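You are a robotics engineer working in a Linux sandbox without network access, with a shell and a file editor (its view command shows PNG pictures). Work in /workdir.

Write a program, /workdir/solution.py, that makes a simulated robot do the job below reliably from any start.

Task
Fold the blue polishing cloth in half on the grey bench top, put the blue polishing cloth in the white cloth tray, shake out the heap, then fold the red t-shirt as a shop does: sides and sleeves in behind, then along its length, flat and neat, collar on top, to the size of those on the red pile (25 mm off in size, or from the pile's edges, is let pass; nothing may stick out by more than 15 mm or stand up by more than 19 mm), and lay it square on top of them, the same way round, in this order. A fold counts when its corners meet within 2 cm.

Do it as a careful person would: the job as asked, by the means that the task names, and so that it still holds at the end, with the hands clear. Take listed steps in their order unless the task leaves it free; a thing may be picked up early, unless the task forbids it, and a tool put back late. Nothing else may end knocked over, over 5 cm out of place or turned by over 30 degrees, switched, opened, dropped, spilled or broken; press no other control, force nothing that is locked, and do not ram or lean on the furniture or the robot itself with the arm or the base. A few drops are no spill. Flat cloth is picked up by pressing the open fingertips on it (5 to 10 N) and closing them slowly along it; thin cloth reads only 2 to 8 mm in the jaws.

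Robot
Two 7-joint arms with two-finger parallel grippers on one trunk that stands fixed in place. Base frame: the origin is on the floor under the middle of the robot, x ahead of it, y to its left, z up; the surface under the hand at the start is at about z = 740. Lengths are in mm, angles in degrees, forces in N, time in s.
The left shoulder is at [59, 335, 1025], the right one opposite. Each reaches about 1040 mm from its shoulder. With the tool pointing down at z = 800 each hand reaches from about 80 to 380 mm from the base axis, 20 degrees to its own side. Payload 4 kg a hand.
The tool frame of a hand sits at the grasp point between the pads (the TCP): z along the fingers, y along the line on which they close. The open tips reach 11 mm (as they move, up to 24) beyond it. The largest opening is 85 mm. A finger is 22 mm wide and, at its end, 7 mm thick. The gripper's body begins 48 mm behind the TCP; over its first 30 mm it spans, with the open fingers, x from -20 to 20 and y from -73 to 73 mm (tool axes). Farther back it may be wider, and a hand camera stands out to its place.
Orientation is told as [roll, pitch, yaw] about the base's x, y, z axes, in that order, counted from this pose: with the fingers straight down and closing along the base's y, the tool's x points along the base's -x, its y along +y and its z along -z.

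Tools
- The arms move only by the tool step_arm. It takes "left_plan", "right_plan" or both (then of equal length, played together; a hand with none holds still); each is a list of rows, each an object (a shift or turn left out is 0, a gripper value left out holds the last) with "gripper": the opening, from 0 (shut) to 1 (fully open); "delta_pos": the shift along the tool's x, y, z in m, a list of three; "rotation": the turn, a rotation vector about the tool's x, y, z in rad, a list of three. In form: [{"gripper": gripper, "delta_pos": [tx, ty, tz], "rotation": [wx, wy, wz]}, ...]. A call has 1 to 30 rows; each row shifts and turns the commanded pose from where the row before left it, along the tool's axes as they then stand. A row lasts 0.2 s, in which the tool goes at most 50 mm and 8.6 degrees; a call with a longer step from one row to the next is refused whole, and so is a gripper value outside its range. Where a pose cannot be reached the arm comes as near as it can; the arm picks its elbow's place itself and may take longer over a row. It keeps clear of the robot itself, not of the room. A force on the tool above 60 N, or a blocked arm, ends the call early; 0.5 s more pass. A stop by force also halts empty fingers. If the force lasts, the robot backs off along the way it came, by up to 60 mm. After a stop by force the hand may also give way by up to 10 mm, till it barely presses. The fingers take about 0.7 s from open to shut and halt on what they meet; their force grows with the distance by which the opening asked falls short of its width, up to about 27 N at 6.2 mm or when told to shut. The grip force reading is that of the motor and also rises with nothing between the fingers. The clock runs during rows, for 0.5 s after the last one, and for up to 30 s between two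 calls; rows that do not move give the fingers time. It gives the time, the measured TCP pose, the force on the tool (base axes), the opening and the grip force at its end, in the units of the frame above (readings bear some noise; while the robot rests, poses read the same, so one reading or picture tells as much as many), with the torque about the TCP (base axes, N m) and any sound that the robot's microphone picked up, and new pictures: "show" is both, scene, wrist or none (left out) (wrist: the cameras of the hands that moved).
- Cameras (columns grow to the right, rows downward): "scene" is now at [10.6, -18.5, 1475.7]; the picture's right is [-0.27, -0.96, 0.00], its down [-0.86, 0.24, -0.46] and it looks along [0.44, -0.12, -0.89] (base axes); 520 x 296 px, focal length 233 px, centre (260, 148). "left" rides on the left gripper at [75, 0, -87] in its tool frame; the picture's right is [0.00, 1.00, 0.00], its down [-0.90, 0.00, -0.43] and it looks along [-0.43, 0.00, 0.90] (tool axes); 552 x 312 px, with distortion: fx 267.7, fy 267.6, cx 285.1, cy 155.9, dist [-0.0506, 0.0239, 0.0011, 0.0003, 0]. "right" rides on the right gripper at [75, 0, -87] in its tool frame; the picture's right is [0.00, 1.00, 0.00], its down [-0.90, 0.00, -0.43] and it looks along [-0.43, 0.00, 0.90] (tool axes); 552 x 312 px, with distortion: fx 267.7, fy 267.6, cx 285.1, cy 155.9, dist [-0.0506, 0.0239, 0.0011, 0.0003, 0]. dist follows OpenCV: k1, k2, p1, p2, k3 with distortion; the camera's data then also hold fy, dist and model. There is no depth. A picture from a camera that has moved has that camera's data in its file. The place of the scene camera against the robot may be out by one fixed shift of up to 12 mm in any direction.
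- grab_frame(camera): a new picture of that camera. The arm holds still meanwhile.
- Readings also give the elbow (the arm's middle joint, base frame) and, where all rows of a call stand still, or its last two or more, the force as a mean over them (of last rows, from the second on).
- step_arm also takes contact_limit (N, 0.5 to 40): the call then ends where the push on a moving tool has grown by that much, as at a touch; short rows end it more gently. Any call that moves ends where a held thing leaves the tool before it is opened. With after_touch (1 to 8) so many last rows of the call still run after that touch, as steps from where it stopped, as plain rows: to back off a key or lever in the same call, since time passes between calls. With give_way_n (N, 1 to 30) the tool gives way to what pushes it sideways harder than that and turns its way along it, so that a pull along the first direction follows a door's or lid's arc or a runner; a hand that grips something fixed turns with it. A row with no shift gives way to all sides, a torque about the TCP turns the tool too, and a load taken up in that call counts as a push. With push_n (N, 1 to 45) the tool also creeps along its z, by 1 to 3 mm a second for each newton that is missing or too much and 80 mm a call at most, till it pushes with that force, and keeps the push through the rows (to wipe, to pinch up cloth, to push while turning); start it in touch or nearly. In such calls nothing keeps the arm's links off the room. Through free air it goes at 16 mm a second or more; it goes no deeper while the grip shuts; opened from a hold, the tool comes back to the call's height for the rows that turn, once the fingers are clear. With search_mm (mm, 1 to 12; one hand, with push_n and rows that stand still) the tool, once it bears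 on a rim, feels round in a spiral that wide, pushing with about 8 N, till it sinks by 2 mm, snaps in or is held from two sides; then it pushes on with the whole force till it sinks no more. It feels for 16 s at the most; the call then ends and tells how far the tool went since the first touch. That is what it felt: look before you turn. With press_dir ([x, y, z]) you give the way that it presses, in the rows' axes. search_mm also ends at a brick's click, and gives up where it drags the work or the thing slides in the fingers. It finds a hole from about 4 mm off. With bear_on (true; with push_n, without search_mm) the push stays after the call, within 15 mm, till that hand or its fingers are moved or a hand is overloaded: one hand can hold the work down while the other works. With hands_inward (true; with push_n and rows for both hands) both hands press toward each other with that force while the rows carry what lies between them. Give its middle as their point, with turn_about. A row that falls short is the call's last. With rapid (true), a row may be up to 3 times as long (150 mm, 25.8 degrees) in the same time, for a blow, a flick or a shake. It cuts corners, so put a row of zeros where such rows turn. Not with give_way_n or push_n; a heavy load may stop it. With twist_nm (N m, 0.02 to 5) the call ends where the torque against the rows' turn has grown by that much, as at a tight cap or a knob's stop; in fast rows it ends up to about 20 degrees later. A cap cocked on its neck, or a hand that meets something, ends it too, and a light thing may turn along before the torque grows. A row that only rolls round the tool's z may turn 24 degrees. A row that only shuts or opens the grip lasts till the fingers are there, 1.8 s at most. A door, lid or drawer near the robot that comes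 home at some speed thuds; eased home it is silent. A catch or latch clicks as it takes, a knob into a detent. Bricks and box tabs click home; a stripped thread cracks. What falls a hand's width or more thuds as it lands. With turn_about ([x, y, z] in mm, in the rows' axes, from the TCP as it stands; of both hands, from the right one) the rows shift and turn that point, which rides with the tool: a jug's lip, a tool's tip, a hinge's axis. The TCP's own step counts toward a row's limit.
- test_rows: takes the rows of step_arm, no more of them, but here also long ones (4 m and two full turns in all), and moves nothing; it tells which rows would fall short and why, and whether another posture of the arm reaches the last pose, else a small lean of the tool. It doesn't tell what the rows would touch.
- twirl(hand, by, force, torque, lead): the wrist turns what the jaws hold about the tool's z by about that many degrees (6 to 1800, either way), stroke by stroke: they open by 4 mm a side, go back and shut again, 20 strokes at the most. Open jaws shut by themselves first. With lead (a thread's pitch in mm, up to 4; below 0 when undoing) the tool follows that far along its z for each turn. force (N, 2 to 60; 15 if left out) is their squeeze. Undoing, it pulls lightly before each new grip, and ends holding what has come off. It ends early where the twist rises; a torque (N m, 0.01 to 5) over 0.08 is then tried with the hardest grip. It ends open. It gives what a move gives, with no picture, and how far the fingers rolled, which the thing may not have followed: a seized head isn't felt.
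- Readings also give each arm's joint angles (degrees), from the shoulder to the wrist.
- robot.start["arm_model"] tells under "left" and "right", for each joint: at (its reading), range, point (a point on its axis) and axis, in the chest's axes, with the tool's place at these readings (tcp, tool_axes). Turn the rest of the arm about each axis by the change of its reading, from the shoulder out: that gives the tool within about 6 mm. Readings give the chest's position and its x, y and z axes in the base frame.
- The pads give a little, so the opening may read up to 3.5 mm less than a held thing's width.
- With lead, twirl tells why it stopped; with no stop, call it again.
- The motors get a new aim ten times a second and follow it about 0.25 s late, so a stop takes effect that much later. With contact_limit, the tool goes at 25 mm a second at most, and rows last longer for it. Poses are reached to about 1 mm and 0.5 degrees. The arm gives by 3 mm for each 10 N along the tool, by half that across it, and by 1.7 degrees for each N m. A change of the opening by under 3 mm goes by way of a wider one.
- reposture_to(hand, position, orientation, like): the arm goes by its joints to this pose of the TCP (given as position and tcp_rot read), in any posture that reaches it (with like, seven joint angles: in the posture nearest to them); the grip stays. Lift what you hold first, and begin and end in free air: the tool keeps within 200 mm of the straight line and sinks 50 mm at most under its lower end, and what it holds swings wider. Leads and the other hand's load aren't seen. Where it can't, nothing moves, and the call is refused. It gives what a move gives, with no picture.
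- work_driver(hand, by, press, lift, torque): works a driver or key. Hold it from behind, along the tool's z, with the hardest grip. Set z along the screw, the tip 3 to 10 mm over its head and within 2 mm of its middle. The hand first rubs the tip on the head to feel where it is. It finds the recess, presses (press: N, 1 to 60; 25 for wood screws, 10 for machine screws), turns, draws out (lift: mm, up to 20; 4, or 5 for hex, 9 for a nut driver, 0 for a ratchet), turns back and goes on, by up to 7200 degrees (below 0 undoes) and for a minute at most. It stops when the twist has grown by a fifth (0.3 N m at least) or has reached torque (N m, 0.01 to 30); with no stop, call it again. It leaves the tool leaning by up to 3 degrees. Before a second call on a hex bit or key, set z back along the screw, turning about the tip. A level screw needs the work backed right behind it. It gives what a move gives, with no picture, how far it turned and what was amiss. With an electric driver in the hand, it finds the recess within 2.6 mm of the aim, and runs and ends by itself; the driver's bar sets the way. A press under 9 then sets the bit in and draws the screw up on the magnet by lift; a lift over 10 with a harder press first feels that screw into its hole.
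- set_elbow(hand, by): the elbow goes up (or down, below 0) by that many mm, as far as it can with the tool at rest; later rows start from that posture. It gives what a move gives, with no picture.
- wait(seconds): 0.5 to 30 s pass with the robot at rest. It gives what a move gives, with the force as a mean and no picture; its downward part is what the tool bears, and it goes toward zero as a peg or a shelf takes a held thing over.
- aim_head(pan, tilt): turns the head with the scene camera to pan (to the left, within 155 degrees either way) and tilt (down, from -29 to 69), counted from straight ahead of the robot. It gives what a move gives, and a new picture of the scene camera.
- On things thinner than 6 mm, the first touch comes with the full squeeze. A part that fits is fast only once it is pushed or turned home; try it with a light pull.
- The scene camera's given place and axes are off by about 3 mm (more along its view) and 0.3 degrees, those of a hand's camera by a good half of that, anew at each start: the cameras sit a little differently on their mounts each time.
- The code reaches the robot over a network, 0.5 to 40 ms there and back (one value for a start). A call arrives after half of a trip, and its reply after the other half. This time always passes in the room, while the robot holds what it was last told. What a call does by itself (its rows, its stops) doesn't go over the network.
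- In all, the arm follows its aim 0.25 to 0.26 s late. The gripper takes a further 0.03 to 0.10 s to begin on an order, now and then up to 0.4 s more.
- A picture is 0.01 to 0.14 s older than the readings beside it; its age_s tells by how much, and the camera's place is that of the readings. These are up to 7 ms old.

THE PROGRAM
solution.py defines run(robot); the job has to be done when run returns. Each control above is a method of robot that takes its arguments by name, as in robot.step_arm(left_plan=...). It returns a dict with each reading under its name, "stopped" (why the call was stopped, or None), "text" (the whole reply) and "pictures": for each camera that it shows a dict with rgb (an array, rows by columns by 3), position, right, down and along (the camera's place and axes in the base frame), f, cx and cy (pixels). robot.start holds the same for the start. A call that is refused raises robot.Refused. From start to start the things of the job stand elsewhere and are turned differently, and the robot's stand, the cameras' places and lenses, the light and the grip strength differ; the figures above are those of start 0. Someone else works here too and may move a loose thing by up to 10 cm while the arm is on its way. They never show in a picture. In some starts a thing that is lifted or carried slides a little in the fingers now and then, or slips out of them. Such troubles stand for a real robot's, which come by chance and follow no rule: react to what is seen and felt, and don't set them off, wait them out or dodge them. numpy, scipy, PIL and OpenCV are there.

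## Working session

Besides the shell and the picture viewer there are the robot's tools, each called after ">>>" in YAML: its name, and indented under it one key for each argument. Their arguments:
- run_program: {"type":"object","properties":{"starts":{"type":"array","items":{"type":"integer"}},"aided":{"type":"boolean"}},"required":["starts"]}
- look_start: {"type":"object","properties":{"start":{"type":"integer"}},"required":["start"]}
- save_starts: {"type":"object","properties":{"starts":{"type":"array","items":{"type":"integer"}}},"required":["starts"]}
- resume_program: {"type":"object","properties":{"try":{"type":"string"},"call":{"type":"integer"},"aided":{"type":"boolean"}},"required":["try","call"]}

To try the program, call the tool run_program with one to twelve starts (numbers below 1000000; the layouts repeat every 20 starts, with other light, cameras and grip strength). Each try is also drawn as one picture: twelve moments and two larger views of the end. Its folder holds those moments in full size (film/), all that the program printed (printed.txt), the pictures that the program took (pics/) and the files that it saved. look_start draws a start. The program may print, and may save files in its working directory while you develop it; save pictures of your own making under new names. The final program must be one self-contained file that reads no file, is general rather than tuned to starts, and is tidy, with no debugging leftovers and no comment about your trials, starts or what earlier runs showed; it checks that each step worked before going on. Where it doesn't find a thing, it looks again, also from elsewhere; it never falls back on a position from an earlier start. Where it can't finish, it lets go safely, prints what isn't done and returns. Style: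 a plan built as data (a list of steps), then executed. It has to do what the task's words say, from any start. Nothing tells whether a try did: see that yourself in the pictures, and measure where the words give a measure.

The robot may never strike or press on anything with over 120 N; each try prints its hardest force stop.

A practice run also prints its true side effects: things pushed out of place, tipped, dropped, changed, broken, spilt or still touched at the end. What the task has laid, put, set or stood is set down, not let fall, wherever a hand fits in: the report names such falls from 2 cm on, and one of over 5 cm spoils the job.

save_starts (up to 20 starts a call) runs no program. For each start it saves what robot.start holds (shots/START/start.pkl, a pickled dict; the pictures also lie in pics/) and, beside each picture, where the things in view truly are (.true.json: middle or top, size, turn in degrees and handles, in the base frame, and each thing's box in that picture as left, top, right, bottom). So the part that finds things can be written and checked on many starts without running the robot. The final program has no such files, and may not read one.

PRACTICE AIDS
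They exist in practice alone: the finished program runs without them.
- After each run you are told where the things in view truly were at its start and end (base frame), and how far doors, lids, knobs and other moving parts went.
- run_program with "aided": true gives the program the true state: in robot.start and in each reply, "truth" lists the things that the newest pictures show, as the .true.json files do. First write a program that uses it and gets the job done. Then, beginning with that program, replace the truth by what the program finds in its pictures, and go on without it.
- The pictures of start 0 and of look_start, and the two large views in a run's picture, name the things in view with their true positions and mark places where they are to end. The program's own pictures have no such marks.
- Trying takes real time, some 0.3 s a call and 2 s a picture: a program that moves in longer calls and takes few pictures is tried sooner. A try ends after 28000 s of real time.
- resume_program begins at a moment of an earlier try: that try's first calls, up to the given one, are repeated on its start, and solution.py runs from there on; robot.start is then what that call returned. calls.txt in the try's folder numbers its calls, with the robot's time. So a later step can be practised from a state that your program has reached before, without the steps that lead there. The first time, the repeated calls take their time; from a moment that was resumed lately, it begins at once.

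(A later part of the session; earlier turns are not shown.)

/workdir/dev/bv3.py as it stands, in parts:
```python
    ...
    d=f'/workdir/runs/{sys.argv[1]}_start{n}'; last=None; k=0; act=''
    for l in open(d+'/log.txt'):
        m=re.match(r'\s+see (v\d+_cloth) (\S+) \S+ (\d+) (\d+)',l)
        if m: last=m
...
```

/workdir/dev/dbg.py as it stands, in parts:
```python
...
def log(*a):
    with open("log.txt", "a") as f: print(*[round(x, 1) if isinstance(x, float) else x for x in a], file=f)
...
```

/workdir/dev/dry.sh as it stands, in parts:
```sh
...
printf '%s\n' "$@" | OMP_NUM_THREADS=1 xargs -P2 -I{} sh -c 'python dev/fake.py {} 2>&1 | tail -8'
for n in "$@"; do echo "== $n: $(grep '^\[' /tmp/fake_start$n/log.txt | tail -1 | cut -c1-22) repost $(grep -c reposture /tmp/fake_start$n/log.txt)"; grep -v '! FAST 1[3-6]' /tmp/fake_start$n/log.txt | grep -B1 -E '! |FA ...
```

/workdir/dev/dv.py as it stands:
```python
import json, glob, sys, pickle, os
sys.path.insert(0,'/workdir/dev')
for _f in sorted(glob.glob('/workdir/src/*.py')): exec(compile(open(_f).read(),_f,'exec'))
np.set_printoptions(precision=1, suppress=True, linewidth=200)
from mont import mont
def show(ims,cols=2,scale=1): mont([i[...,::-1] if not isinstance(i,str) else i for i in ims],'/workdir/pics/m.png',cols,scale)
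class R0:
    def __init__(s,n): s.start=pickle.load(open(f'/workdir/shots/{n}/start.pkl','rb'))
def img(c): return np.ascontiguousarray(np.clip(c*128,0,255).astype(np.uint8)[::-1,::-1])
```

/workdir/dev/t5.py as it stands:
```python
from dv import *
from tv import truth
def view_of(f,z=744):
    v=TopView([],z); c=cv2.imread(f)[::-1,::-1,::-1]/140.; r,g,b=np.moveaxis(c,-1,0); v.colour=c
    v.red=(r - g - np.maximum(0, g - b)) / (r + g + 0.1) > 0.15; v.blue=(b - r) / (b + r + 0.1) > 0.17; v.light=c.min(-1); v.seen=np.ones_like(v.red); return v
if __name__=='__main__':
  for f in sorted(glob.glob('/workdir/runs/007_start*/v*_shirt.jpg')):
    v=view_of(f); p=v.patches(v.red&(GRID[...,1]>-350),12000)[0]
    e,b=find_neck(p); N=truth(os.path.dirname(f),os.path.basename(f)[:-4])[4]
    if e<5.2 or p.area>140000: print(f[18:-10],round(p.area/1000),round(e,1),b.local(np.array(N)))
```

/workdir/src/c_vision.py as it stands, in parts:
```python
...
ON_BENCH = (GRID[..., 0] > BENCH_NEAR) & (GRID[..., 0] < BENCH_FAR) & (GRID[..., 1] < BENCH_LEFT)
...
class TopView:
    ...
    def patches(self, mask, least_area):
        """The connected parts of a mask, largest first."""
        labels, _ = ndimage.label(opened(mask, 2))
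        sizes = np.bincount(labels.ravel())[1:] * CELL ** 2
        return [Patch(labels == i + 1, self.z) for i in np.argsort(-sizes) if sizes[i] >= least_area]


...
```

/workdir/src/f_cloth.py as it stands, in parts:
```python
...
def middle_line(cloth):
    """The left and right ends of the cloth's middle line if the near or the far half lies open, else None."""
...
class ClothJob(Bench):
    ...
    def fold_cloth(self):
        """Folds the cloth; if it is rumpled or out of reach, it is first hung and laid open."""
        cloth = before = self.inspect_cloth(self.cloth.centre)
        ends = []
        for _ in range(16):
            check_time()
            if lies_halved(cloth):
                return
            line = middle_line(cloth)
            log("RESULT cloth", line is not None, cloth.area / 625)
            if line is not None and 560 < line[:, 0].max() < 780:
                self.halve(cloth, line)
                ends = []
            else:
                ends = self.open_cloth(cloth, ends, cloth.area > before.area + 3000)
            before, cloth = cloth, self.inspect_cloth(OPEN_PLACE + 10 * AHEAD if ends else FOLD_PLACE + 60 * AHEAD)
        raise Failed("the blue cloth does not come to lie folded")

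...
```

```bash
cd /workdir; cat > dev/t11.py <<'E'
from t5 import *
import re
for d in sorted(glob.glob('/workdir/runs/014_start*')):
    out=[]
    for l in open(d+'/log.txt'):
        m=re.match(r'\s+see (v\d+_cloth)',l)
        if m: last=m[1]
        if l.startswith('RESULT cloth') and float(l.split()[-1])>70:
            v=view_of(f'{d}/{last}.jpg'); c=v.patches(v.blue&ON_BENCH,6000)[0]; e=middle_line(c)
            out.append(last[1:4]+(':-' if e is None else ':'+str(np.round(e[:,:2]).astype(int).tolist()).replace(' ','')))
    print(d[-2:],*out)
E
(cd dev; python t11.py); grep -A8 'RESULT flat.*down' /tmp/fake_start0/log.txt | grep '^\[' | sed 's/ F\[[^]]*\]//g; s/ o[0-9.]* / /g' | cut -c1-150;  grep -A14 'RESULT flat.*down' /tmp/fake_start0/log.txt | grep 'carry' | sed 's/ F\[[^]]*\]//g; s/ o[0-9.]* / /g' | cut -c1-150; python -c "
import pickle; print(pickle.load(open('shots/0/start.pkl','rb'))['arm_model']['right']['range'])"
```

```text
32 010:[[721,412],[715,168]] 109:[[709,285],[699,43]] 119:- 131:[[771,268],[779,28]]
33 009:[[721,412],[714,169]]
34 009:[[724,416],[717,175]] 146:-
35 010:[[722,412],[714,170]] 059:- 171:- 223:-
36 007:[[723,414],[713,172]] 081:- 094:-
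37 010:[[723,412],[716,172]] 098:-
38 007:[[721,414],[714,174]] 228:-
39 007:[[721,412],[714,169]]
40 009:[[722,409],[714,168]] 086:- 101:-
41 010:[[723,412],[716,170]] 066:- 217:-
42 007:[[720,411],[714,170]] 095:-
43 007:[[723,413],[716,170]] 074:[[779,268],[771,28]]
[113 12s t=245.9] begin/reposture reposture_to | r [691,-183,891] j[-6,80,-104,47,-88,-107,113]
[114 12s t=255.7] begin/reposture reposture_to | l [351,-183,891] j[40,54,-47,66,38,75,-109]
[115 12s t=256.4] pinch/begin 1 | l [351,-183,891] j[40,54,-47,66,38,75,-109] | r [691,-183,891] j[-6,80,-104,47,-88,-107,113]
[116 12s t=258.1] spread/pinch 6 | l [351,-183,762] j[41,63,-43,73,44,61,-113] | r [691,-183,762] j[-8,91,-100,55,-83,-98,109]
[117 12s t=258.8] spread/pinch 1 | l [351,-183,760] j[41,63,-42,73,44,61,-113] | r [692,-183,760] j[-8,91,-100,55,-83,-97,109]
[118 12s t=261.1] spread/pinch 9 | l [354,-192,762] j[41,64,-43,70,43,62,-112] | r [687,-191,762] j[-10,91,-100,57,-84,-98,109]
[119 12s t=267.6] spread/carry 30 | l [564,267,1393] j[-54,56,-144,78,72,76,45] | r [393,-34,1396] j[-28,52,-150,86,-108,-78,-62]
[120 12s t=272.9] spread/carry 24 | l [674,555,1410] j[-53,61,-152,35,80,86,156] | r [336,550,1398] j[59,57,-74,32,-69,-24,-150]
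[121 12s t=279.4] spread/carry 30 | l [641,26,928] j[-5,76,-102,77,93,88,87] | r [297,39,926] j[-9,50,-92,129,-95,-44,-160]
[122 12s t=281.9] spread/carry 10 | l [620,-184,772] j[26,88,-94,40,97,81,93] | r [288,-161,770] j[-12,59,-73,138,-98,-54,-149]
[[-175.0, 175.0], [-126.0, 126.0], [-175.0, 175.0], [2.0, 145.0], [-175.0, 175.0], [-117.0, 117.0], [-175.0, 175.0]]
```

```bash
cd /workdir && ls && wc -l src/*.py dev/dbg.py dev/e10.py && cat dev/e10.py && cat dev/dbg.py
```

```text
dev
pics
runs
shots
solution.py
src
src_009
src_012
start0
   92 src/a_head.py
  351 src/b_motion.py
  206 src/c_vision.py
  160 src/d_skills.py
  109 src/e_job.py
  184 src/f_cloth.py
  276 src/g_shirt.py
   18 src/h_plan.py
   80 dev/dbg.py
   37 dev/e10.py
 1513 total

_v = start_no() % 12
STACK = [((-18, -18), (80, 65), 3), ((-18, -18), (80, 45), 3), ((-30, -30), (64, 20), 3), ((-8, -8), (84, 72), 6),
         ((-30, -30), (80, 55), 6), ((-18, -18), (64, 20), 3)]
V = dict(shoulder=[175, 190][_v // 2 % 2], wider=[5, 12][_v // 6 % 2], low=[100, 150][_v % 2], speed=[28, 42][_v // 3 % 2], lean=30)
def variant(k):
    V["strip"], V["mid"], V["taut"] = STACK[(_v + k) % 6]
    V["force"] = [7, 11][_v // 6]

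class Late(Exception): pass
LIMIT = 3600
def check_time():
    if time.time() - _T0 > LIMIT: raise Late()

def run(robot):
    j = ShirtJob(robot)
    i = fails = k = 0
    variant(0); log(V)
    while i < len(PLAN) and fails < 6:
        try:
            for action in PLAN[i].actions:
                log("STEP", action.__name__, _N[0])
                action(j)
            i += 1
        except Late:
            return
        except Failed as e:
            log("RESULT FAILED", action.__name__, e)
            j.let_go()
            fails += 1
            if action == ShirtJob.check_stacked:
                k += 1; variant(k)
                if time.time() - _T0 > LIMIT - 900: return
            i -= PLAN[i].back

def fake_released(F, names, L, R):
    pass


# ================================================================ development aids
import os, re, time, pickle, traceback
np.set_printoptions(precision=0, suppress=True, linewidth=200)
_T0 = time.time()
TRUTH = {}
_N = [0]
def log(*a):
    with open("log.txt", "a") as f: print(*[round(x, 1) if isinstance(x, float) else x for x in a], file=f)
def start_no():
    m = re.search(r"start(\d+)", os.getcwd())
    return int(m.group(1)) if m else 0
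def _s(x): return str(np.round(np.array(x)).astype(int).tolist()).replace(" ", "")
def _note(r):
    for t in r.get("truth") or []:
        key = t["name"]
        if "top" in t or key == "folded red t-shirt" and t["centre"][2] < 768: continue
        old, TRUTH[key] = TRUTH.get(key), t
        k = "own_corners" if "own_corners" in t else "centre"
        if old is None or np.abs(np.array(old[k]) - t[k]).max() > 2.5:
            C = np.array(t[k])
            if "blue" in key: log("   T blue gap", _s(C[0] - C[3]), _s(C[1] - C[2]), "c", _s(t["centre"]), "top", t["top_z"])
            elif key == "red t-shirt": log("   T shirt", _s(C), "neck", _s(t["neck"]), "top", t["top_z"], "open", t["lies_open"])
            elif any(w in key for w in ("tray", "shirt")): log("   T", key, _s(C), t.get("yaw"), t.get("size"))
_call = Arms.call
def _logged(self, name, **kw):
    who = [f.name for f in traceback.extract_stack()[:-1] if f.name not in ("go", "move", "run", "<module>", "<lambda>", "look") and f.name[0] != "_"][-2:]
    try:
        r = _call(self, name, **kw)
    except Exception as e:
        log("REFUSED", name, who, e)
        raise
    _N[0] += 1
    if name != "grab_frame":
        hands = [h for h in HANDS if h + "_plan" in kw or kw.get("hand") == h]
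        n = max([len(kw.get(h + "_plan", [])) for h in HANDS])
        extra = [l for l in r["text"].split("\n") if not l.startswith(("left_", "right_", "t:", "chest", "head", "pictures", "stops so far")) and "allow a turn" not in l]
        log(f"[{_N[0]} {time.time()-_T0:.0f}s t={r.get('t')}] {'/'.join(who)} {name if name != 'step_arm' else n}",
            *[f"| {h[0]} {_s(r[h+'_position'])} F{[round(v,1) for v in self.force(h).tolist()]} o{r[h+'_opening']} j{_s(r[h+'_joint angles'])}".replace(", ", ",") for h in hands],
            *["\n    ! " + l.replace("hand out of reach, approached as far as the arm can", "short").replace("(1 is at the shoulder)", "") for l in extra])
    _note(r)
    return r
Arms.call = _logged
_init = Arms.__init__
def _init2(self, robot):
    if "arm_model" not in robot.start:
        robot.start["arm_model"] = pickle.load(open("/workdir/shots/0/start.pkl", "rb"))["arm_model"]
    _note(robot.start)
    _init(self, robot)
Arms.__init__ = _init2
_begin0 = Arms.begin
def _begin(self, *a, **k):
    c = _begin0(self, *a, **k)
    if c > 45: log("   plan cost", round(c, 1))
    return c
Arms.begin = _begin
_search0 = Bench.search
def _search(self, what, finder, pictures=None):
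    def _finder(pictures):
        z = {"pile": PILE_Z}.get(what, 744)
        name = f"v{_N[0]:03d}_{what.split()[-1].split('-')[-1]}"
        cv2.imwrite(name + ".jpg", np.clip(TopView(pictures, z).colour * 140, 0, 255).astype(np.uint8)[::-1, ::-1, ::-1], [cv2.IMWRITE_JPEG_QUALITY, 97])
        found = finder(pictures)
        b = found if isinstance(found, Box) else None if found is None else (found[0] if isinstance(found, tuple) else found).box()
        log("   see", name, *([_s(b.centre), round(heading(b.way), 1), round(b.length), round(b.width)] if b else ["NOTHING"]))
        return found
    return _search0(self, what, _finder, pictures)
Bench.search = _search

_choose0 = Arms.choose
def _choose(self, legs, halves=Arms.HALVES):
    cost, ways = _choose0(self, legs, halves)
    if cost > 45:
        a, b = ways["left"][3], ways["right"][3]
        g = (np.linalg.norm(a[:, :, None] - b[:, None], axis=-1) - Chain.RADII[:, None] - Chain.RADII).min((1, 2))
        sh = [((x - vec(SHELF_X, SHELF_LEFT, SHELF_Z)) * vec(1, -1, 1)).min(-1) + Chain.RADII for x in (a, b)]
        log("   plan cost parts", ways["left"][0], ways["right"][0], "gap", g.min(), g.argmin(), len(g), "shelf", *[(round(s.max()), s.max(1).argmax().item()) for s in sh])
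    return cost, ways
Arms.choose = _choose
```

```bash
cd /workdir && cat src/a_head.py src/b_motion.py src/d_skills.py
```

```text
import itertools
from collections import namedtuple

import cv2
import numpy as np
from scipy import ndimage, optimize
from scipy.spatial import cKDTree
from scipy.spatial.transform import Rotation as Rot

HANDS = ("left", "right")
SIDE = {"left": 1.0, "right": -1.0}
OTHER = {"left": "right", "right": "left"}
AHEAD, LEFT, UP = np.eye(3)
FINGERS_DOWN = np.diag([-1.0, 1.0, -1.0])
WIDE = 85.0

# The fixed furniture, in mm in the base frame.
BENCH_Z = 740.0
BENCH_NEAR, BENCH_FAR, BENCH_RIGHT, BENCH_LEFT = 208.0, 988.0, -830.0, 500.0
SHELF_X, SHELF_LEFT, SHELF_Z = 775.0, 230.0, 1305.0


class Failed(Exception):
    """A step did not work."""


# ---------------------------------------------------------------- geometry

def vec(*v):
    return np.array(v, float)


def norm(v):
    return float(np.linalg.norm(v))


def unit(v):
    return np.asarray(v, float) / max(norm(v), 1e-9)


def at(p, z=BENCH_Z):
    return vec(p[0], p[1], z)


def flat(v):
    return unit(at(v, 0.0))


def across(v):
    """The level direction a quarter turn to the left of v."""
    return vec(-v[1], v[0], 0.0)


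def heading(v):
    return float(np.degrees(np.arctan2(v[1], v[0])))


def toward(angle):
    return vec(np.cos(np.radians(angle)), np.sin(np.radians(angle)), 0.0)


def wrap(angle, period=360.0):
    return (angle + period / 2) % period - period / 2


def turn(axis, angle):
    return Rot.from_rotvec(unit(axis) * np.radians(angle)).as_matrix()


def mix(a, b, s):
    return a + (b - a) * s


def blend(R0, R1, s):
    return R0 @ Rot.from_rotvec(Rot.from_matrix(R0.T @ R1).as_rotvec() * s).as_matrix()


def aim(azimuth=0.0, tilt=0.0, spin=0.0):
    """Tool axes with the fingers leaning by tilt toward azimuth and closing across that way."""
    return Rot.from_euler("ZYZ", [azimuth, -tilt, 180 + spin], degrees=True).as_matrix() @ FINGERS_DOWN


def tip_reach(opening):
    """How far the fingertips stand beyond the TCP at this opening."""
    return 24.2 - 57.15 * (1 - np.sqrt(1 - ((opening / 2 - 6) / 57.15) ** 2))


def tips_at(p, R, opening=0.0):
    """The pose that has the fingertips centred over p and their lowest edge at its height."""
    tcp = p - tip_reach(opening) * R[:, 2] + 7 * at(R[:, 0], 0) * np.clip(5 * R[2, 0], -1, 1)
    tcp[2] += 13 * abs(R[2, 0]) + (opening / 2 + 7) * abs(R[2, 1])
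    return tcp, R, opening


# ---------------------------------------------------------------- arms

class Chain:
    """Kinematics of one arm."""

    UPPER, FORE, TOOL = 421.0, 314.5, 309.5
    RADII = np.array([55] * 6 + [48] * 4 + [50] * 4 + [42, 16, 32, 36], float)

    def __init__(self, start, hand):
        model = start["arm_model"][hand]
        chest = vec(*start["chest position"])
        self.side = SIDE[hand]
        self.q0 = np.radians(model["at"])
        self.low, self.high = np.radians(model["range"]).T
        self.points = np.array(model["point"]) + chest
        self.axes = np.array([unit(a) for a in model["axis"]])
        self.skew = np.array([np.cross(np.eye(3), a) for a in self.axes])
        self.tcp = np.array(model["tcp"]) + chest
        self.R = Rot.from_matrix(np.array(model["tool_axes"]).T).as_matrix()
        self.shoulder = at(self.points[0], self.points[1][2])

    def forward(self, q):
        d = (q - self.q0)[:, None, None]
        turns = np.eye(3) + np.sin(d) * self.skew + (1 - np.cos(d)) * (self.skew @ self.skew)
        R, t = np.eye(3), np.zeros(3)
        points, axes = np.empty((7, 3)), np.empty((7, 3))
        for i in range(7):
            points[i], axes[i] = R @ self.points[i] + t, R @ self.axes[i]
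            R = R @ turns[i]
            t = points[i] - R @ self.points[i]
        return R @ self.tcp + t, R @ self.R, points, axes

    def follow(self, q, p, R, rounds=5):
        """The joints after the least motion from q to the pose, and by how many mm it is missed."""
        for i in range(rounds + 1):
            p1, R1, points, axes = self.forward(q)
            D = R @ R1.T
            e = np.r_[(p - p1) / 300, (D[2, 1] - D[1, 2]) / 2, (D[0, 2] - D[2, 0]) / 2, (D[1, 0] - D[0, 1]) / 2]
            if norm(e) < 2e-3 or i == rounds:
                return q, 300 * norm(e)
            a, r = axes.T, (p1 - points).T / 300
            J = np.vstack([a[[1, 2, 0]] * r[[2, 0, 1]] - a[[2, 0, 1]] * r[[1, 2, 0]], a])
            for _ in range(2):
                wanted = q + J.T @ np.linalg.solve(J @ J.T + 1e-3 * np.eye(6), e)
                stuck = (wanted < q) & (q <= self.low) | (wanted > q) & (q >= self.high)
                if not stuck.any():
                    break
                J[:, stuck] = 0
            q = np.clip(q + (wanted - q) / max(1, 2 * norm(wanted - q)), self.low, self.high)

    def elbow(self, span, swivel=0.0):
        """The upper arm for a wrist that is span from the shoulder, swung outward by swivel from on top."""
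        d, axis = norm(span), unit(span)
        along = np.clip((d * d + self.UPPER ** 2 - self.FORE ** 2) / (2 * d), -self.UPPER, self.UPPER)
        out = np.cross(axis, unit(across(span + 0.6 * max(0, span[2]) * AHEAD)))
        out = unit(out if swivel == 0 else turn(axis, -self.side * swivel) @ out)
        return along * axis + np.sqrt(self.UPPER ** 2 - along ** 2) * out

    def postures(self, p, R):
        """Joint angles that reach the pose, for several places of the elbow."""
        span = p - self.TOOL * R[:, 2] - self.shoulder
        if not 240 < norm(span) < self.UPPER + self.FORE - 2:
            return []
        found = []
        for swivel in (-25, 1, 20, 40, 60, 80, 100):
            upper = self.elbow(span, swivel)
            z, fore = unit(upper), unit(span - upper)
            y = unit(np.cross(z, fore))
            a = Rot.from_matrix(np.c_[np.cross(y, z), y, z]).as_euler("ZYZ")
            wrist = np.c_[np.cross(y, fore), y, fore].T @ R @ np.diag([-1.0, -1.0, 1.0])
            b = Rot.from_matrix(wrist).as_euler("ZYZ")
            for c in (b, b * (1, -1, 1) + (np.pi, 0, np.pi)):
                s = self.side
                q = wrap(vec(-s * a[0], a[1], s * a[2], np.arccos(z @ fore), s * c[0], c[1], s * c[2]), 2 * np.pi)
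                q, miss = self.follow(q, p, R, 12)
                if miss < 2:
                    found.append(q)
        return found

    def spheres(self, q):
        """Centres of spheres (sized as in RADII) that cover the arm, the gripper and its camera."""
        p, R, points, _ = self.forward(q)
        elbow, wrist = points[3], p - self.TOOL * R[:, 2]
        tool = np.array([[0, 0, -309], [0, 0, -245], [0, 0, -185], [0, 0, -125], [0, 0, -65], [0, 0, -5],
                         [75, 0, -100], [55, 0, -170]], float)
        return np.vstack([np.linspace(self.shoulder, elbow, 6), np.linspace(elbow, wrist, 6)[1:-1], p + tool @ R.T])

    def strain(self, qs, balls):
        """How near a run of postures comes to the joints' ends, the furniture and the trunk."""
        room = np.degrees(np.minimum(qs - self.low, self.high - qs)).min(0)
        cost = (np.maximum(0, 1 - room / vec(20, 10, 20, 5, 20, 8, 20)) ** 2).sum() * 30
        body = np.delete(balls, 15, 1)
        radii = np.delete(self.RADII, 15)
        cost += max(0, BENCH_Z + 45 - (body[:, :12, 2] - radii[:12]).min())
        cost += max(0, BENCH_Z + 15 - (body[:, 15:, 2] - radii[15:]).min())
        cost += max(0, (body[..., 0] + radii).max() - BENCH_FAR)
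        into_shelf = ((balls - vec(SHELF_X, SHELF_LEFT, SHELF_Z)) * vec(1, -1, 1)).min(-1) + self.RADII
        cost += 2 * max(0, into_shelf.max() + 15)
        cost += max(0, 110 - (np.hypot(body[:, 2:, 0], body[:, 2:, 1]) - radii[2:]).min())
        return cost + np.abs(np.diff(qs, axis=0)).max(1).sum() * 0.6


def leg(speed=48.0, rows=1, **poses):
    """A straight piece of a path: per hand (position, axes, opening); speed is in mm a row."""
    return {"speed": speed, "rows": rows, "poses": poses}


def between(a, b, s):
    return a[0] + (b[0] - a[0]) * s, blend(a[1], b[1], s), a[2] + (b[2] - a[2]) * s


def degrees_apart(R0, R1):
    return np.degrees(np.arccos(np.clip((np.trace(R0.T @ R1) - 1) / 2, -1, 1)))


def clearance(a, b):
    """The least gap between the spheres of two arms."""
    return (np.linalg.norm(a[..., None, :] - b[..., None, :, :], axis=-1) - Chain.RADII[:, None] - Chain.RADII).min()


class Arms:
    """Moves both hands along paths of absolute poses. A gripper works as well turned by half a turn
    about its fingers; self.half says for each hand which way round it is used at present."""

    HALVES = (np.eye(3), np.diag([-1.0, -1.0, 1.0]))
    JOINT_STEP = np.radians(9.5)

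    def __init__(self, robot):
        self.robot = robot
        self.last = robot.start
        self.chain = {h: Chain(robot.start, h) for h in HANDS}
        self.half = {h: np.eye(3) for h in HANDS}
        self.pose = {}
        for h in HANDS:
            self.adopt(h)

    def opening(self, h):
        return self.last[h + "_opening"]

    def force(self, h):
        return vec(*self.last.get(h + "_mean force", self.last[h + "_wrist_force"]))

    def joints(self, h):
        return np.radians(self.last[h + "_joint angles"])

    def position(self, h):
        return vec(*self.last[h + "_position"])

    def axes(self, h):
        return Rot.from_euler("xyz", self.last[h + "_tcp_rot"], degrees=True).as_matrix() @ FINGERS_DOWN

    def tips(self, h):
        p, R, opening = self.pose[h]
        return p - tips_at(vec(0, 0, 0), R, opening)[0]

    def holds(self, h):
        return self.pose[h][2] == 0 and self.opening(h) > 0.8

    def adopt(self, h, opening=None):
        """Takes the measured pose as the commanded one, as the robot does after a stop."""
        if opening is None:
            shut = self.opening(h) < 12 or self.last[h + "_finger_force"] > 15
            opening = 0.0 if shut else min(WIDE, self.opening(h))
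        self.pose[h] = (self.position(h), self.axes(h) @ self.half[h], opening)

    def shifted(self, h, by=0.0, opening=None):
        p, R, w = self.pose[h]
        return p + by, R, w if opening is None else opening

    def awkwardness(self, h, p, R, point=(0, 0, 24)):
        """0 if an arm easily brings that point of its tool to p with these axes, else more."""
        chain = self.chain[h]
        wrist = p - R @ (vec(*point) + Chain.TOOL * UP)
        span = wrist - chain.shoulder
        d, bend = norm(span), np.degrees(np.arccos(0.999 * unit(span - chain.elbow(span)) @ R[:, 2]))
        room = min(norm(wrist[:2]), norm((wrist - self.chain[OTHER[h]].shoulder)[:2]))
        return max(0, 0.7 * (d - 690), 5 * (d - 712), 5 * (275 - d), 3 * (bend - 102), 5 * (205 - room),
                   (170 - wrist[0]) * np.clip(-SIDE[h] * wrist[1] / 100, 0, 2))

    def reaching(self, h, p, azimuth=None, tilt=0.0, point=(0, 0, 24)):
        """Tool axes that lean along azimuth, as nearly by tilt as lets that point of the tool reach p."""
        azimuth = heading(p - self.chain[h].shoulder) if azimuth is None else azimuth

        def cost(t):
            return abs(t - tilt) + self.awkwardness(h, p, aim(azimuth, t), point)

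        return aim(azimuth, tilt if cost(tilt) == 0 else min(tilt + np.arange(-70, 71, 1.5), key=cost))

    def nearest(self, h, p, R):
        """The tool axes nearest to R with which the fingertips reach p."""
        def bent(v):
            return R @ Rot.from_rotvec(np.radians([v[0], v[1], 0])).as_matrix()

        if self.awkwardness(h, p, R) == 0:
            return R
        return bent(optimize.minimize(lambda v: norm(v) + self.awkwardness(h, p, bent(v)), (0, 0), method="Nelder-Mead",
                                      tol=0.5, options={"initial_simplex": [(0, 0), (15, 0), (0, 15)]}).x)

    def call(self, name, **arguments):
        reply = getattr(self.robot, name)(**arguments)
        if "left_position" in reply:
            self.last = reply
        return reply

    @staticmethod
    def pieces(start, legs, most_turn=8.4):
        """For each leg: its first poses, its last poses and the number of rows that it needs."""
        for piece in legs:
            end = {**start, **piece["poses"]}
            need = max(max(norm(end[h][0] - start[h][0]) / piece["speed"],
                           degrees_apart(start[h][1], end[h][1]) / most_turn) for h in HANDS)
            yield start, end, max(piece["rows"], int(np.ceil(need - 1e-6)))
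            start = end

    def rows(self, legs, rapid=False):
        """The poses row by row, slowed where a joint would have to turn too fast."""
        q = {h: self.joints(h) for h in HANDS}
        rows = []
        for start, end, n in self.pieces(dict(self.pose), legs, 25.0 if rapid else 8.4):
            grid = np.linspace(0, 1, 2 * n + 1)
            time = np.full(2 * n, 0.5)
            for h in HANDS:
                if start[h] is not end[h] and not rapid:
                    for i, s in enumerate(grid):
                        p, R, _ = between(start[h], end[h], s)
                        before, q[h] = q[h], self.chain[h].follow(q[h], p, R @ self.half[h])[0]
                        if i:
                            time[i - 1] = max(time[i - 1], min(4, np.abs(q[h] - before).max() / self.JOINT_STEP))
            clock = np.r_[0, np.cumsum(time)]
            for t in np.linspace(0, clock[-1], int(np.ceil(clock[-1] - 1e-6)) + 1)[1:]:
                rows.append({h: between(start[h], end[h], np.interp(t, clock, grid)) for h in HANDS})
        return rows

    def go(self, *legs, **options):
        """Runs the legs. Returns the reason if the robot stopped on the way."""
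        hands = [h for h in HANDS if any(h in piece["poses"] for piece in legs)]
        rows = self.rows(legs, options.get("rapid", False))
        while rows:
            plans = {h + "_plan": [] for h in hands}
            for row in rows[:30]:
                for h in hands:
                    (p0, R0, _), (p1, R1, opening) = self.pose[h], row[h]
                    R0, R1 = R0 @ self.half[h], R1 @ self.half[h]
                    plans[h + "_plan"].append({"gripper": float(np.clip(opening / WIDE, 0, 1)),
                                               "delta_pos": (R0.T @ (p1 - p0) / 1000).tolist(),
                                               "rotation": Rot.from_matrix(R0.T @ R1).as_rotvec().tolist()})
                    self.pose[h] = row[h]
            stopped = self.call("step_arm", **plans, **options)["stopped"]
            for h in HANDS:
                if stopped:
                    self.adopt(h)
                elif norm(self.position(h) - self.pose[h][0]) > 4 + 1.5 * norm(self.force(h)):
                    self.adopt(h, self.pose[h][2])
            if stopped:
                return stopped
            rows = rows[30:] and self.rows([leg(49.0, **rows[30])]) + rows[31:]
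        return None

    def move(self, *legs, **options):
        """Runs legs on which nothing should stop the robot."""
        stopped = self.go(*legs, **options)
        if stopped:
            raise Failed(f"the robot stopped ({stopped})")

    def options(self, h, legs, halves):
        """Ways for one arm to run the legs, as (cost, half turn, posture to begin in, spheres)."""
        chain, now = self.chain[h], self.joints(h)
        first = {**self.pose, **legs[0]["poses"]}
        coarse = [{**piece, "speed": max(70.0, piece["speed"]), "rows": 1} for piece in legs[1:]]
        rest, rapid = [], [False] * 12
        for piece, (a, b, n) in zip(coarse, self.pieces(first, coarse, 14.0)):
            rest += [between(a[h], b[h], s) for s in np.linspace(0, 1, n + 1)[1:]]
            rapid += [piece["speed"] > 70] * n

        def trace(q, poses, half):
            qs, worst = [q], 0.0
            for p, R, _ in poses:
                if worst < 40:
                    q, miss = chain.follow(q, p, R @ half)
                    worst = max(worst, miss)
                qs.append(q)
            return qs, worst

        def option(half, q):
            if q is None:
                here = (self.pose[h][0], self.pose[h][1] @ self.half[h] @ half, 0.0)
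                qs, miss = trace(now, [between(here, first[h], s) for s in np.linspace(0, 1, 13)[1:]] + rest, half)
            else:
                qs, miss = trace(q, rest, half)
                qs = list(np.linspace(now, q, 13))[:-1] + qs
            balls = np.array([chain.spheres(x) for x in qs[1:]])
            haste = np.degrees(np.abs(np.diff(qs, axis=0))[rapid].max(initial=0))
            cost = chain.strain(np.array(qs), balls) + 5 * max(0, miss - 2) + 2 * max(0, haste - 11)
            cost += 2 * qs[12][2] ** 2 + (0 if q is None else 4)
            return cost, half, q, balls

        if h not in legs[0]["poses"]:
            return [option(self.half[h], None)]
        found = [option(half, q) for half in halves for q in [None] + chain.postures(first[h][0], first[h][1] @ half)]
        return sorted(found, key=lambda way: way[0])[:12]

    def choose(self, legs, halves=HALVES):
        """The cost of the best pair of ways for both arms, and that pair."""
        best = None
        for pair in itertools.product(*(self.options(h, legs, halves) for h in HANDS)):
            cost = pair[0][0] + pair[1][0] + 30 * max(0, 1 - clearance(pair[0][3], pair[1][3]) / 50) ** 2
            if best is None or cost < best[0]:
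                best = cost, dict(zip(HANDS, pair))
        return best

    def begin(self, legs, halves=HALVES):
        """Runs the first leg, through free air, into postures from which all the others can follow."""
        cost, ways = self.choose(legs, halves)
        first = legs[0]["poses"]
        for h in first:
            p, R, opening = self.pose[h]
            self.pose[h], self.half[h] = (p, R @ self.half[h] @ ways[h][1], opening), ways[h][1]
        direct = {h: first[h] for h in first if ways[h][2] is None}
        if len(direct) == len(first):
            self.go(leg(**direct))
        else:
            order = sorted(first, key=lambda h: -min(clearance(ways[h][3][:12], ways[OTHER[h]][3][0]),
                                                     clearance(ways[h][3][11], ways[OTHER[h]][3][:12])))
            for h in order + order[:1]:
                if self.arrived({h: first[h]}, 10):
                    continue
                if h in direct:
                    self.go(leg(**direct))
                else:
                    self.reposture(h, first[h], ways[h][2])
        if len(direct) < len(first) or not self.arrived(first, 4):
            self.go(legs[0])
        if not self.arrived(first, 15):
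            raise Failed("a hand cannot get to its place")
        return cost

    def arrived(self, poses, within):
        return all(norm(self.position(h) - p) < within and degrees_apart(self.axes(h) @ self.half[h], R) < within / 2
                   for h, (p, R, _) in poses.items())

    def reposture(self, h, pose, q):
        angles = Rot.from_matrix(pose[1] @ self.half[h] @ FINGERS_DOWN).as_euler("xyz", degrees=True)
        try:
            self.call("reposture_to", hand=h, position=pose[0].tolist(), orientation=angles.tolist(),
                      like=np.degrees(q).tolist())
        except self.robot.Refused:
            return False
        self.adopt(h, self.pose[h][2])
        return True


# ---------------------------------------------------------------- handling

CAMERA_PLACE = vec(75, 0, -87)
CAMERA_AIM = 15.0
Grip = namedtuple("Grip", "p R opening slide", defaults=(0.0,))


class Hands(Arms):
    """Looking, and taking up, laying and letting go of cloth."""

    def snap(self, *cameras):
        return [Picture(self.call("grab_frame", camera=c)["pictures"][c], self, c) for c in cameras]

    def view_pose(self, h, p, distance, azimuth=None, slant=0.0):
        """The pose that has p in the middle of what the hand's camera sees past the fingers."""
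        point = CAMERA_PLACE + distance * (turn(LEFT, -CAMERA_AIM) @ UP)
        R = self.reaching(h, p, azimuth, CAMERA_AIM + slant, point)
        return p - R @ point, R, WIDE

    def look(self, **poses):
        self.begin([leg(**poses)], self.HALVES[:1])
        return self.snap(*poses)

    def gripping(self, h, p, closing, tilt=0.0):
        """Tool axes at p whose fingers close along a given level line."""
        out = heading(p - self.chain[h].shoulder)
        return self.reaching(h, p, out + wrap(heading(closing) + 90 - out, 180), tilt)

    def edge_grip(self, h, edge, inward, depth, opening, roll):
        """One finger stays depth inside an edge of the cloth while the other sweeps the edge up to it."""
        R = self.giving(h, edge, aim(heading(inward) + 90), inward, roll)
        sweep = opening / 2 * np.cos(np.radians(roll)) * inward
        return Grip(edge + depth * inward - sweep, R, opening, sweep)

    def leaning(self, h, points):
        """The tilt that keeps a hand's wrist from under the other arm when they work at these points."""
        line = np.linspace(self.chain[OTHER[h]].shoulder, points[OTHER[h]], 20)
        return float(np.interp(np.linalg.norm((line - points[h])[:, :2], axis=1).min(), (80, 300), (48, 0)))

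    def holding(self, h, p, tilt, azimuth=None, yaw=None):
        """The pose with shut fingertips at p, leaning along azimuth and turned as if it had leant along yaw."""
        azimuth = heading(p - self.chain[h].shoulder) if azimuth is None else azimuth
        return tips_at(p, self.reaching(h, p, azimuth, tilt) @ turn(UP, 0 if yaw is None else azimuth - yaw))

    def stretched(self, centre, offset, tilt, speed=48.0):
        return leg(speed, **{h: self.holding(h, centre + SIDE[h] * offset, tilt) for h in HANDS})

    def lifting(self, patch, tips, inset, top, tilt):
        """Grips at two tips of a cloth, legs that lift them to either side of top, and how far from it they end."""
        points = {h: at(patch.inside(p, inset)) for h, p in zip(HANDS, sorted(tips, key=lambda p: -p[1]))}
        grips = {h: Grip(p, self.reaching(h, p, None, self.leaning(h, points)), 44) for h, p in points.items()}
        middle, half = (points["left"] + points["right"]) / 2, (points["left"] - points["right"]) / 2
        angle, slack = wrap(heading(half) - 90), min(norm(half), 320)
        legs = [self.stretched(mix(middle, top, s), toward(90 + angle * (1 - s)) * mix(norm(half), slack, s),
                               mix(25, tilt, s)) for s in (0.25, 0.5, 0.75, 1.0)]
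        return grips, legs, slack

    def rolled(self, h, p, R, way, lean):
        """The axes R rolled till the fingers point toward way by lean, or as far as the arm can."""
        def cost(axes):
            return abs(np.degrees(np.arctan2(axes[:, 2] @ way, -axes[2, 2])) - lean) + self.awkwardness(h, p, axes)

        return min((turn(across(way), -angle) @ R for angle in range(-30, 100, 3)), key=cost)

    def giving(self, h, p, R, way, lean):
        """The axes R rolled toward way by lean. Where that does not reach p, the roll gives before the tilt."""
        def axes(v):
            return turn(across(way), -v[0]) @ R @ turn(LEFT, v[1])

        def cost(v):
            return np.hypot(0.3 * (v[0] - lean), v[1]) + self.awkwardness(h, p, axes(v))

        first = vec(lean, 0)
        return axes(first if cost(first) == 0 else optimize.minimize(
            cost, first, method="Nelder-Mead", tol=0.3, options={"initial_simplex": first + 20 * np.eye(3, 2)}).x)

    def laying(self, grips, places, way, length, drag, spare=25.0):
        """Legs that lift cloth till it hangs and lay it, moving along way, with the grips ending at places."""
        held = {h: g.p + g.slide for h, g in grips.items()}
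        yaw = turn(UP, heading(places["left"] - places["right"]) - heading(held["left"] - held["right"]))
        top = places["left"][2] + length + spare
        start = {h: p - (length + drag) * way + (length + 4) * UP for h, p in places.items()}

        def poses(points, lean, height=None):
            return {h: tips_at(at(p, height or p[2]), self.rolled(h, p, yaw @ grips[h].R, -way, lean))
                    for h, p in points.items()}

        return [leg(30, **{h: tips_at(at(p, top), grips[h].R) for h, p in held.items()}),
                leg(30, **poses(start, 20, top)), leg(10, 3, **poses(start, 20)),
                leg(20, **poses(places, 45, places["left"][2] + 4))]

    def approach(self, grips):
        above = {h: g.p + 80 * UP - 60 * g.R[:, 2] for h, g in grips.items()}
        return [leg(**{h: tips_at(p, self.nearest(h, p, grips[h].R), WIDE) for h, p in above.items()}),
                leg(35, **{h: tips_at(g.p + 14 * UP, g.R, g.opening) for h, g in grips.items()}),
                leg(7, **{h: tips_at(g.p, g.R, g.opening) for h, g in grips.items()})]

    def pinch(self, grips, then, unmoved=None, force=7.0):
        """Presses the open fingertips on cloth and shuts them along it. The legs in then are to follow."""
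        legs = self.approach(grips)
        self.begin(legs + then)
        if unmoved and not unmoved(self.snap(*grips), [g.p for g in grips.values()]):
            raise Failed("the cloth is no longer where it was seen")
        self.move(*legs[1:])
        for _ in range(6):
            lack = {h: force - self.force(h)[2] for h in grips}
            if max(map(abs, lack.values())) < 2:
                break
            self.move(leg(**{h: self.shifted(h, -np.clip(0.6 * lack[h], -6, 4) * UP) for h in grips}))

        def closing(h, s, rub):
            g = grips[h]
            p = tips_at(g.p + (1 - s) * g.slide + rub * flat(g.R[:, 0]), g.R, g.opening * s)[0]
            return self.shifted(h, p - legs[-1]["poses"][h][0], g.opening * s)

        steps = np.linspace(1, 0, int(max(g.opening for g in grips.values()) / 5) + 1)[1:]
        rows = [leg(**{h: closing(h, s, 0.55 * (-1) ** i) for h in grips}) for i, s in enumerate(steps)]
        self.move(*rows, rows[-1])
        self.expect_held(grips)

    def expect_held(self, hands):
        for h in hands:
            if not self.holds(h):
                raise Failed(f"the {h} hand holds nothing")

    def carry(self, *legs, **options):
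        self.move(*legs, **options)
        self.expect_held(legs[0]["poses"])

    @staticmethod
    def shaking(poses):
        """Rapid legs that flick the hands up and down from the wrist."""
        up = {}
        for h, (p, R, opening) in poses.items():
            raised = turn(across(R[:, 2]), -21) @ R
            up[h] = (p + Chain.TOOL * (raised - R)[:, 2], raised, opening)
        return [leg(75, **up), leg(75, **poses), leg(**poses)] * 2

    def release(self, ways, opening=30.0):
        """Opens the hands and draws each off the cloth along its way."""
        poses = {h: (self.tips(h), self.pose[h][1]) for h in ways}

        def away(distance, height):
            return {h: tips_at(p + distance * ways[h] + height * UP, R, opening) for h, (p, R) in poses.items()}

        clear = {h: (p + 25 * ways[h] + 160 * UP, R) for h, (p, R) in poses.items()}
        self.go(leg(rows=2, **away(0, 0.5)), leg(10, **away(22, 8)), leg(25, **away(30, 55)),
                leg(**{h: tips_at(p, self.nearest(h, p, R), opening) for h, (p, R) in clear.items()}))

    def let_go(self):
        """Sets down whatever is held and takes the hands clear."""
        for _ in range(3):
            full = [h for h in HANDS if self.holds(h) and self.tips(h)[2] > BENCH_Z + 70]
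            places = {h: np.clip(self.tips(h), (380, -250, 0), (720, 400, BENCH_Z + 60)) for h in full}
            if not full or not self.go(leg(**{h: self.holding(h, p, 10) for h, p in places.items()})):
                break
        self.go(leg(rows=3, **{h: self.shifted(h, UP, 50.0) for h in HANDS}))
        self.go(leg(**{h: self.shifted(h, max(1, BENCH_Z + 200 - self.pose[h][0][2]) * UP) for h in HANDS}))
```

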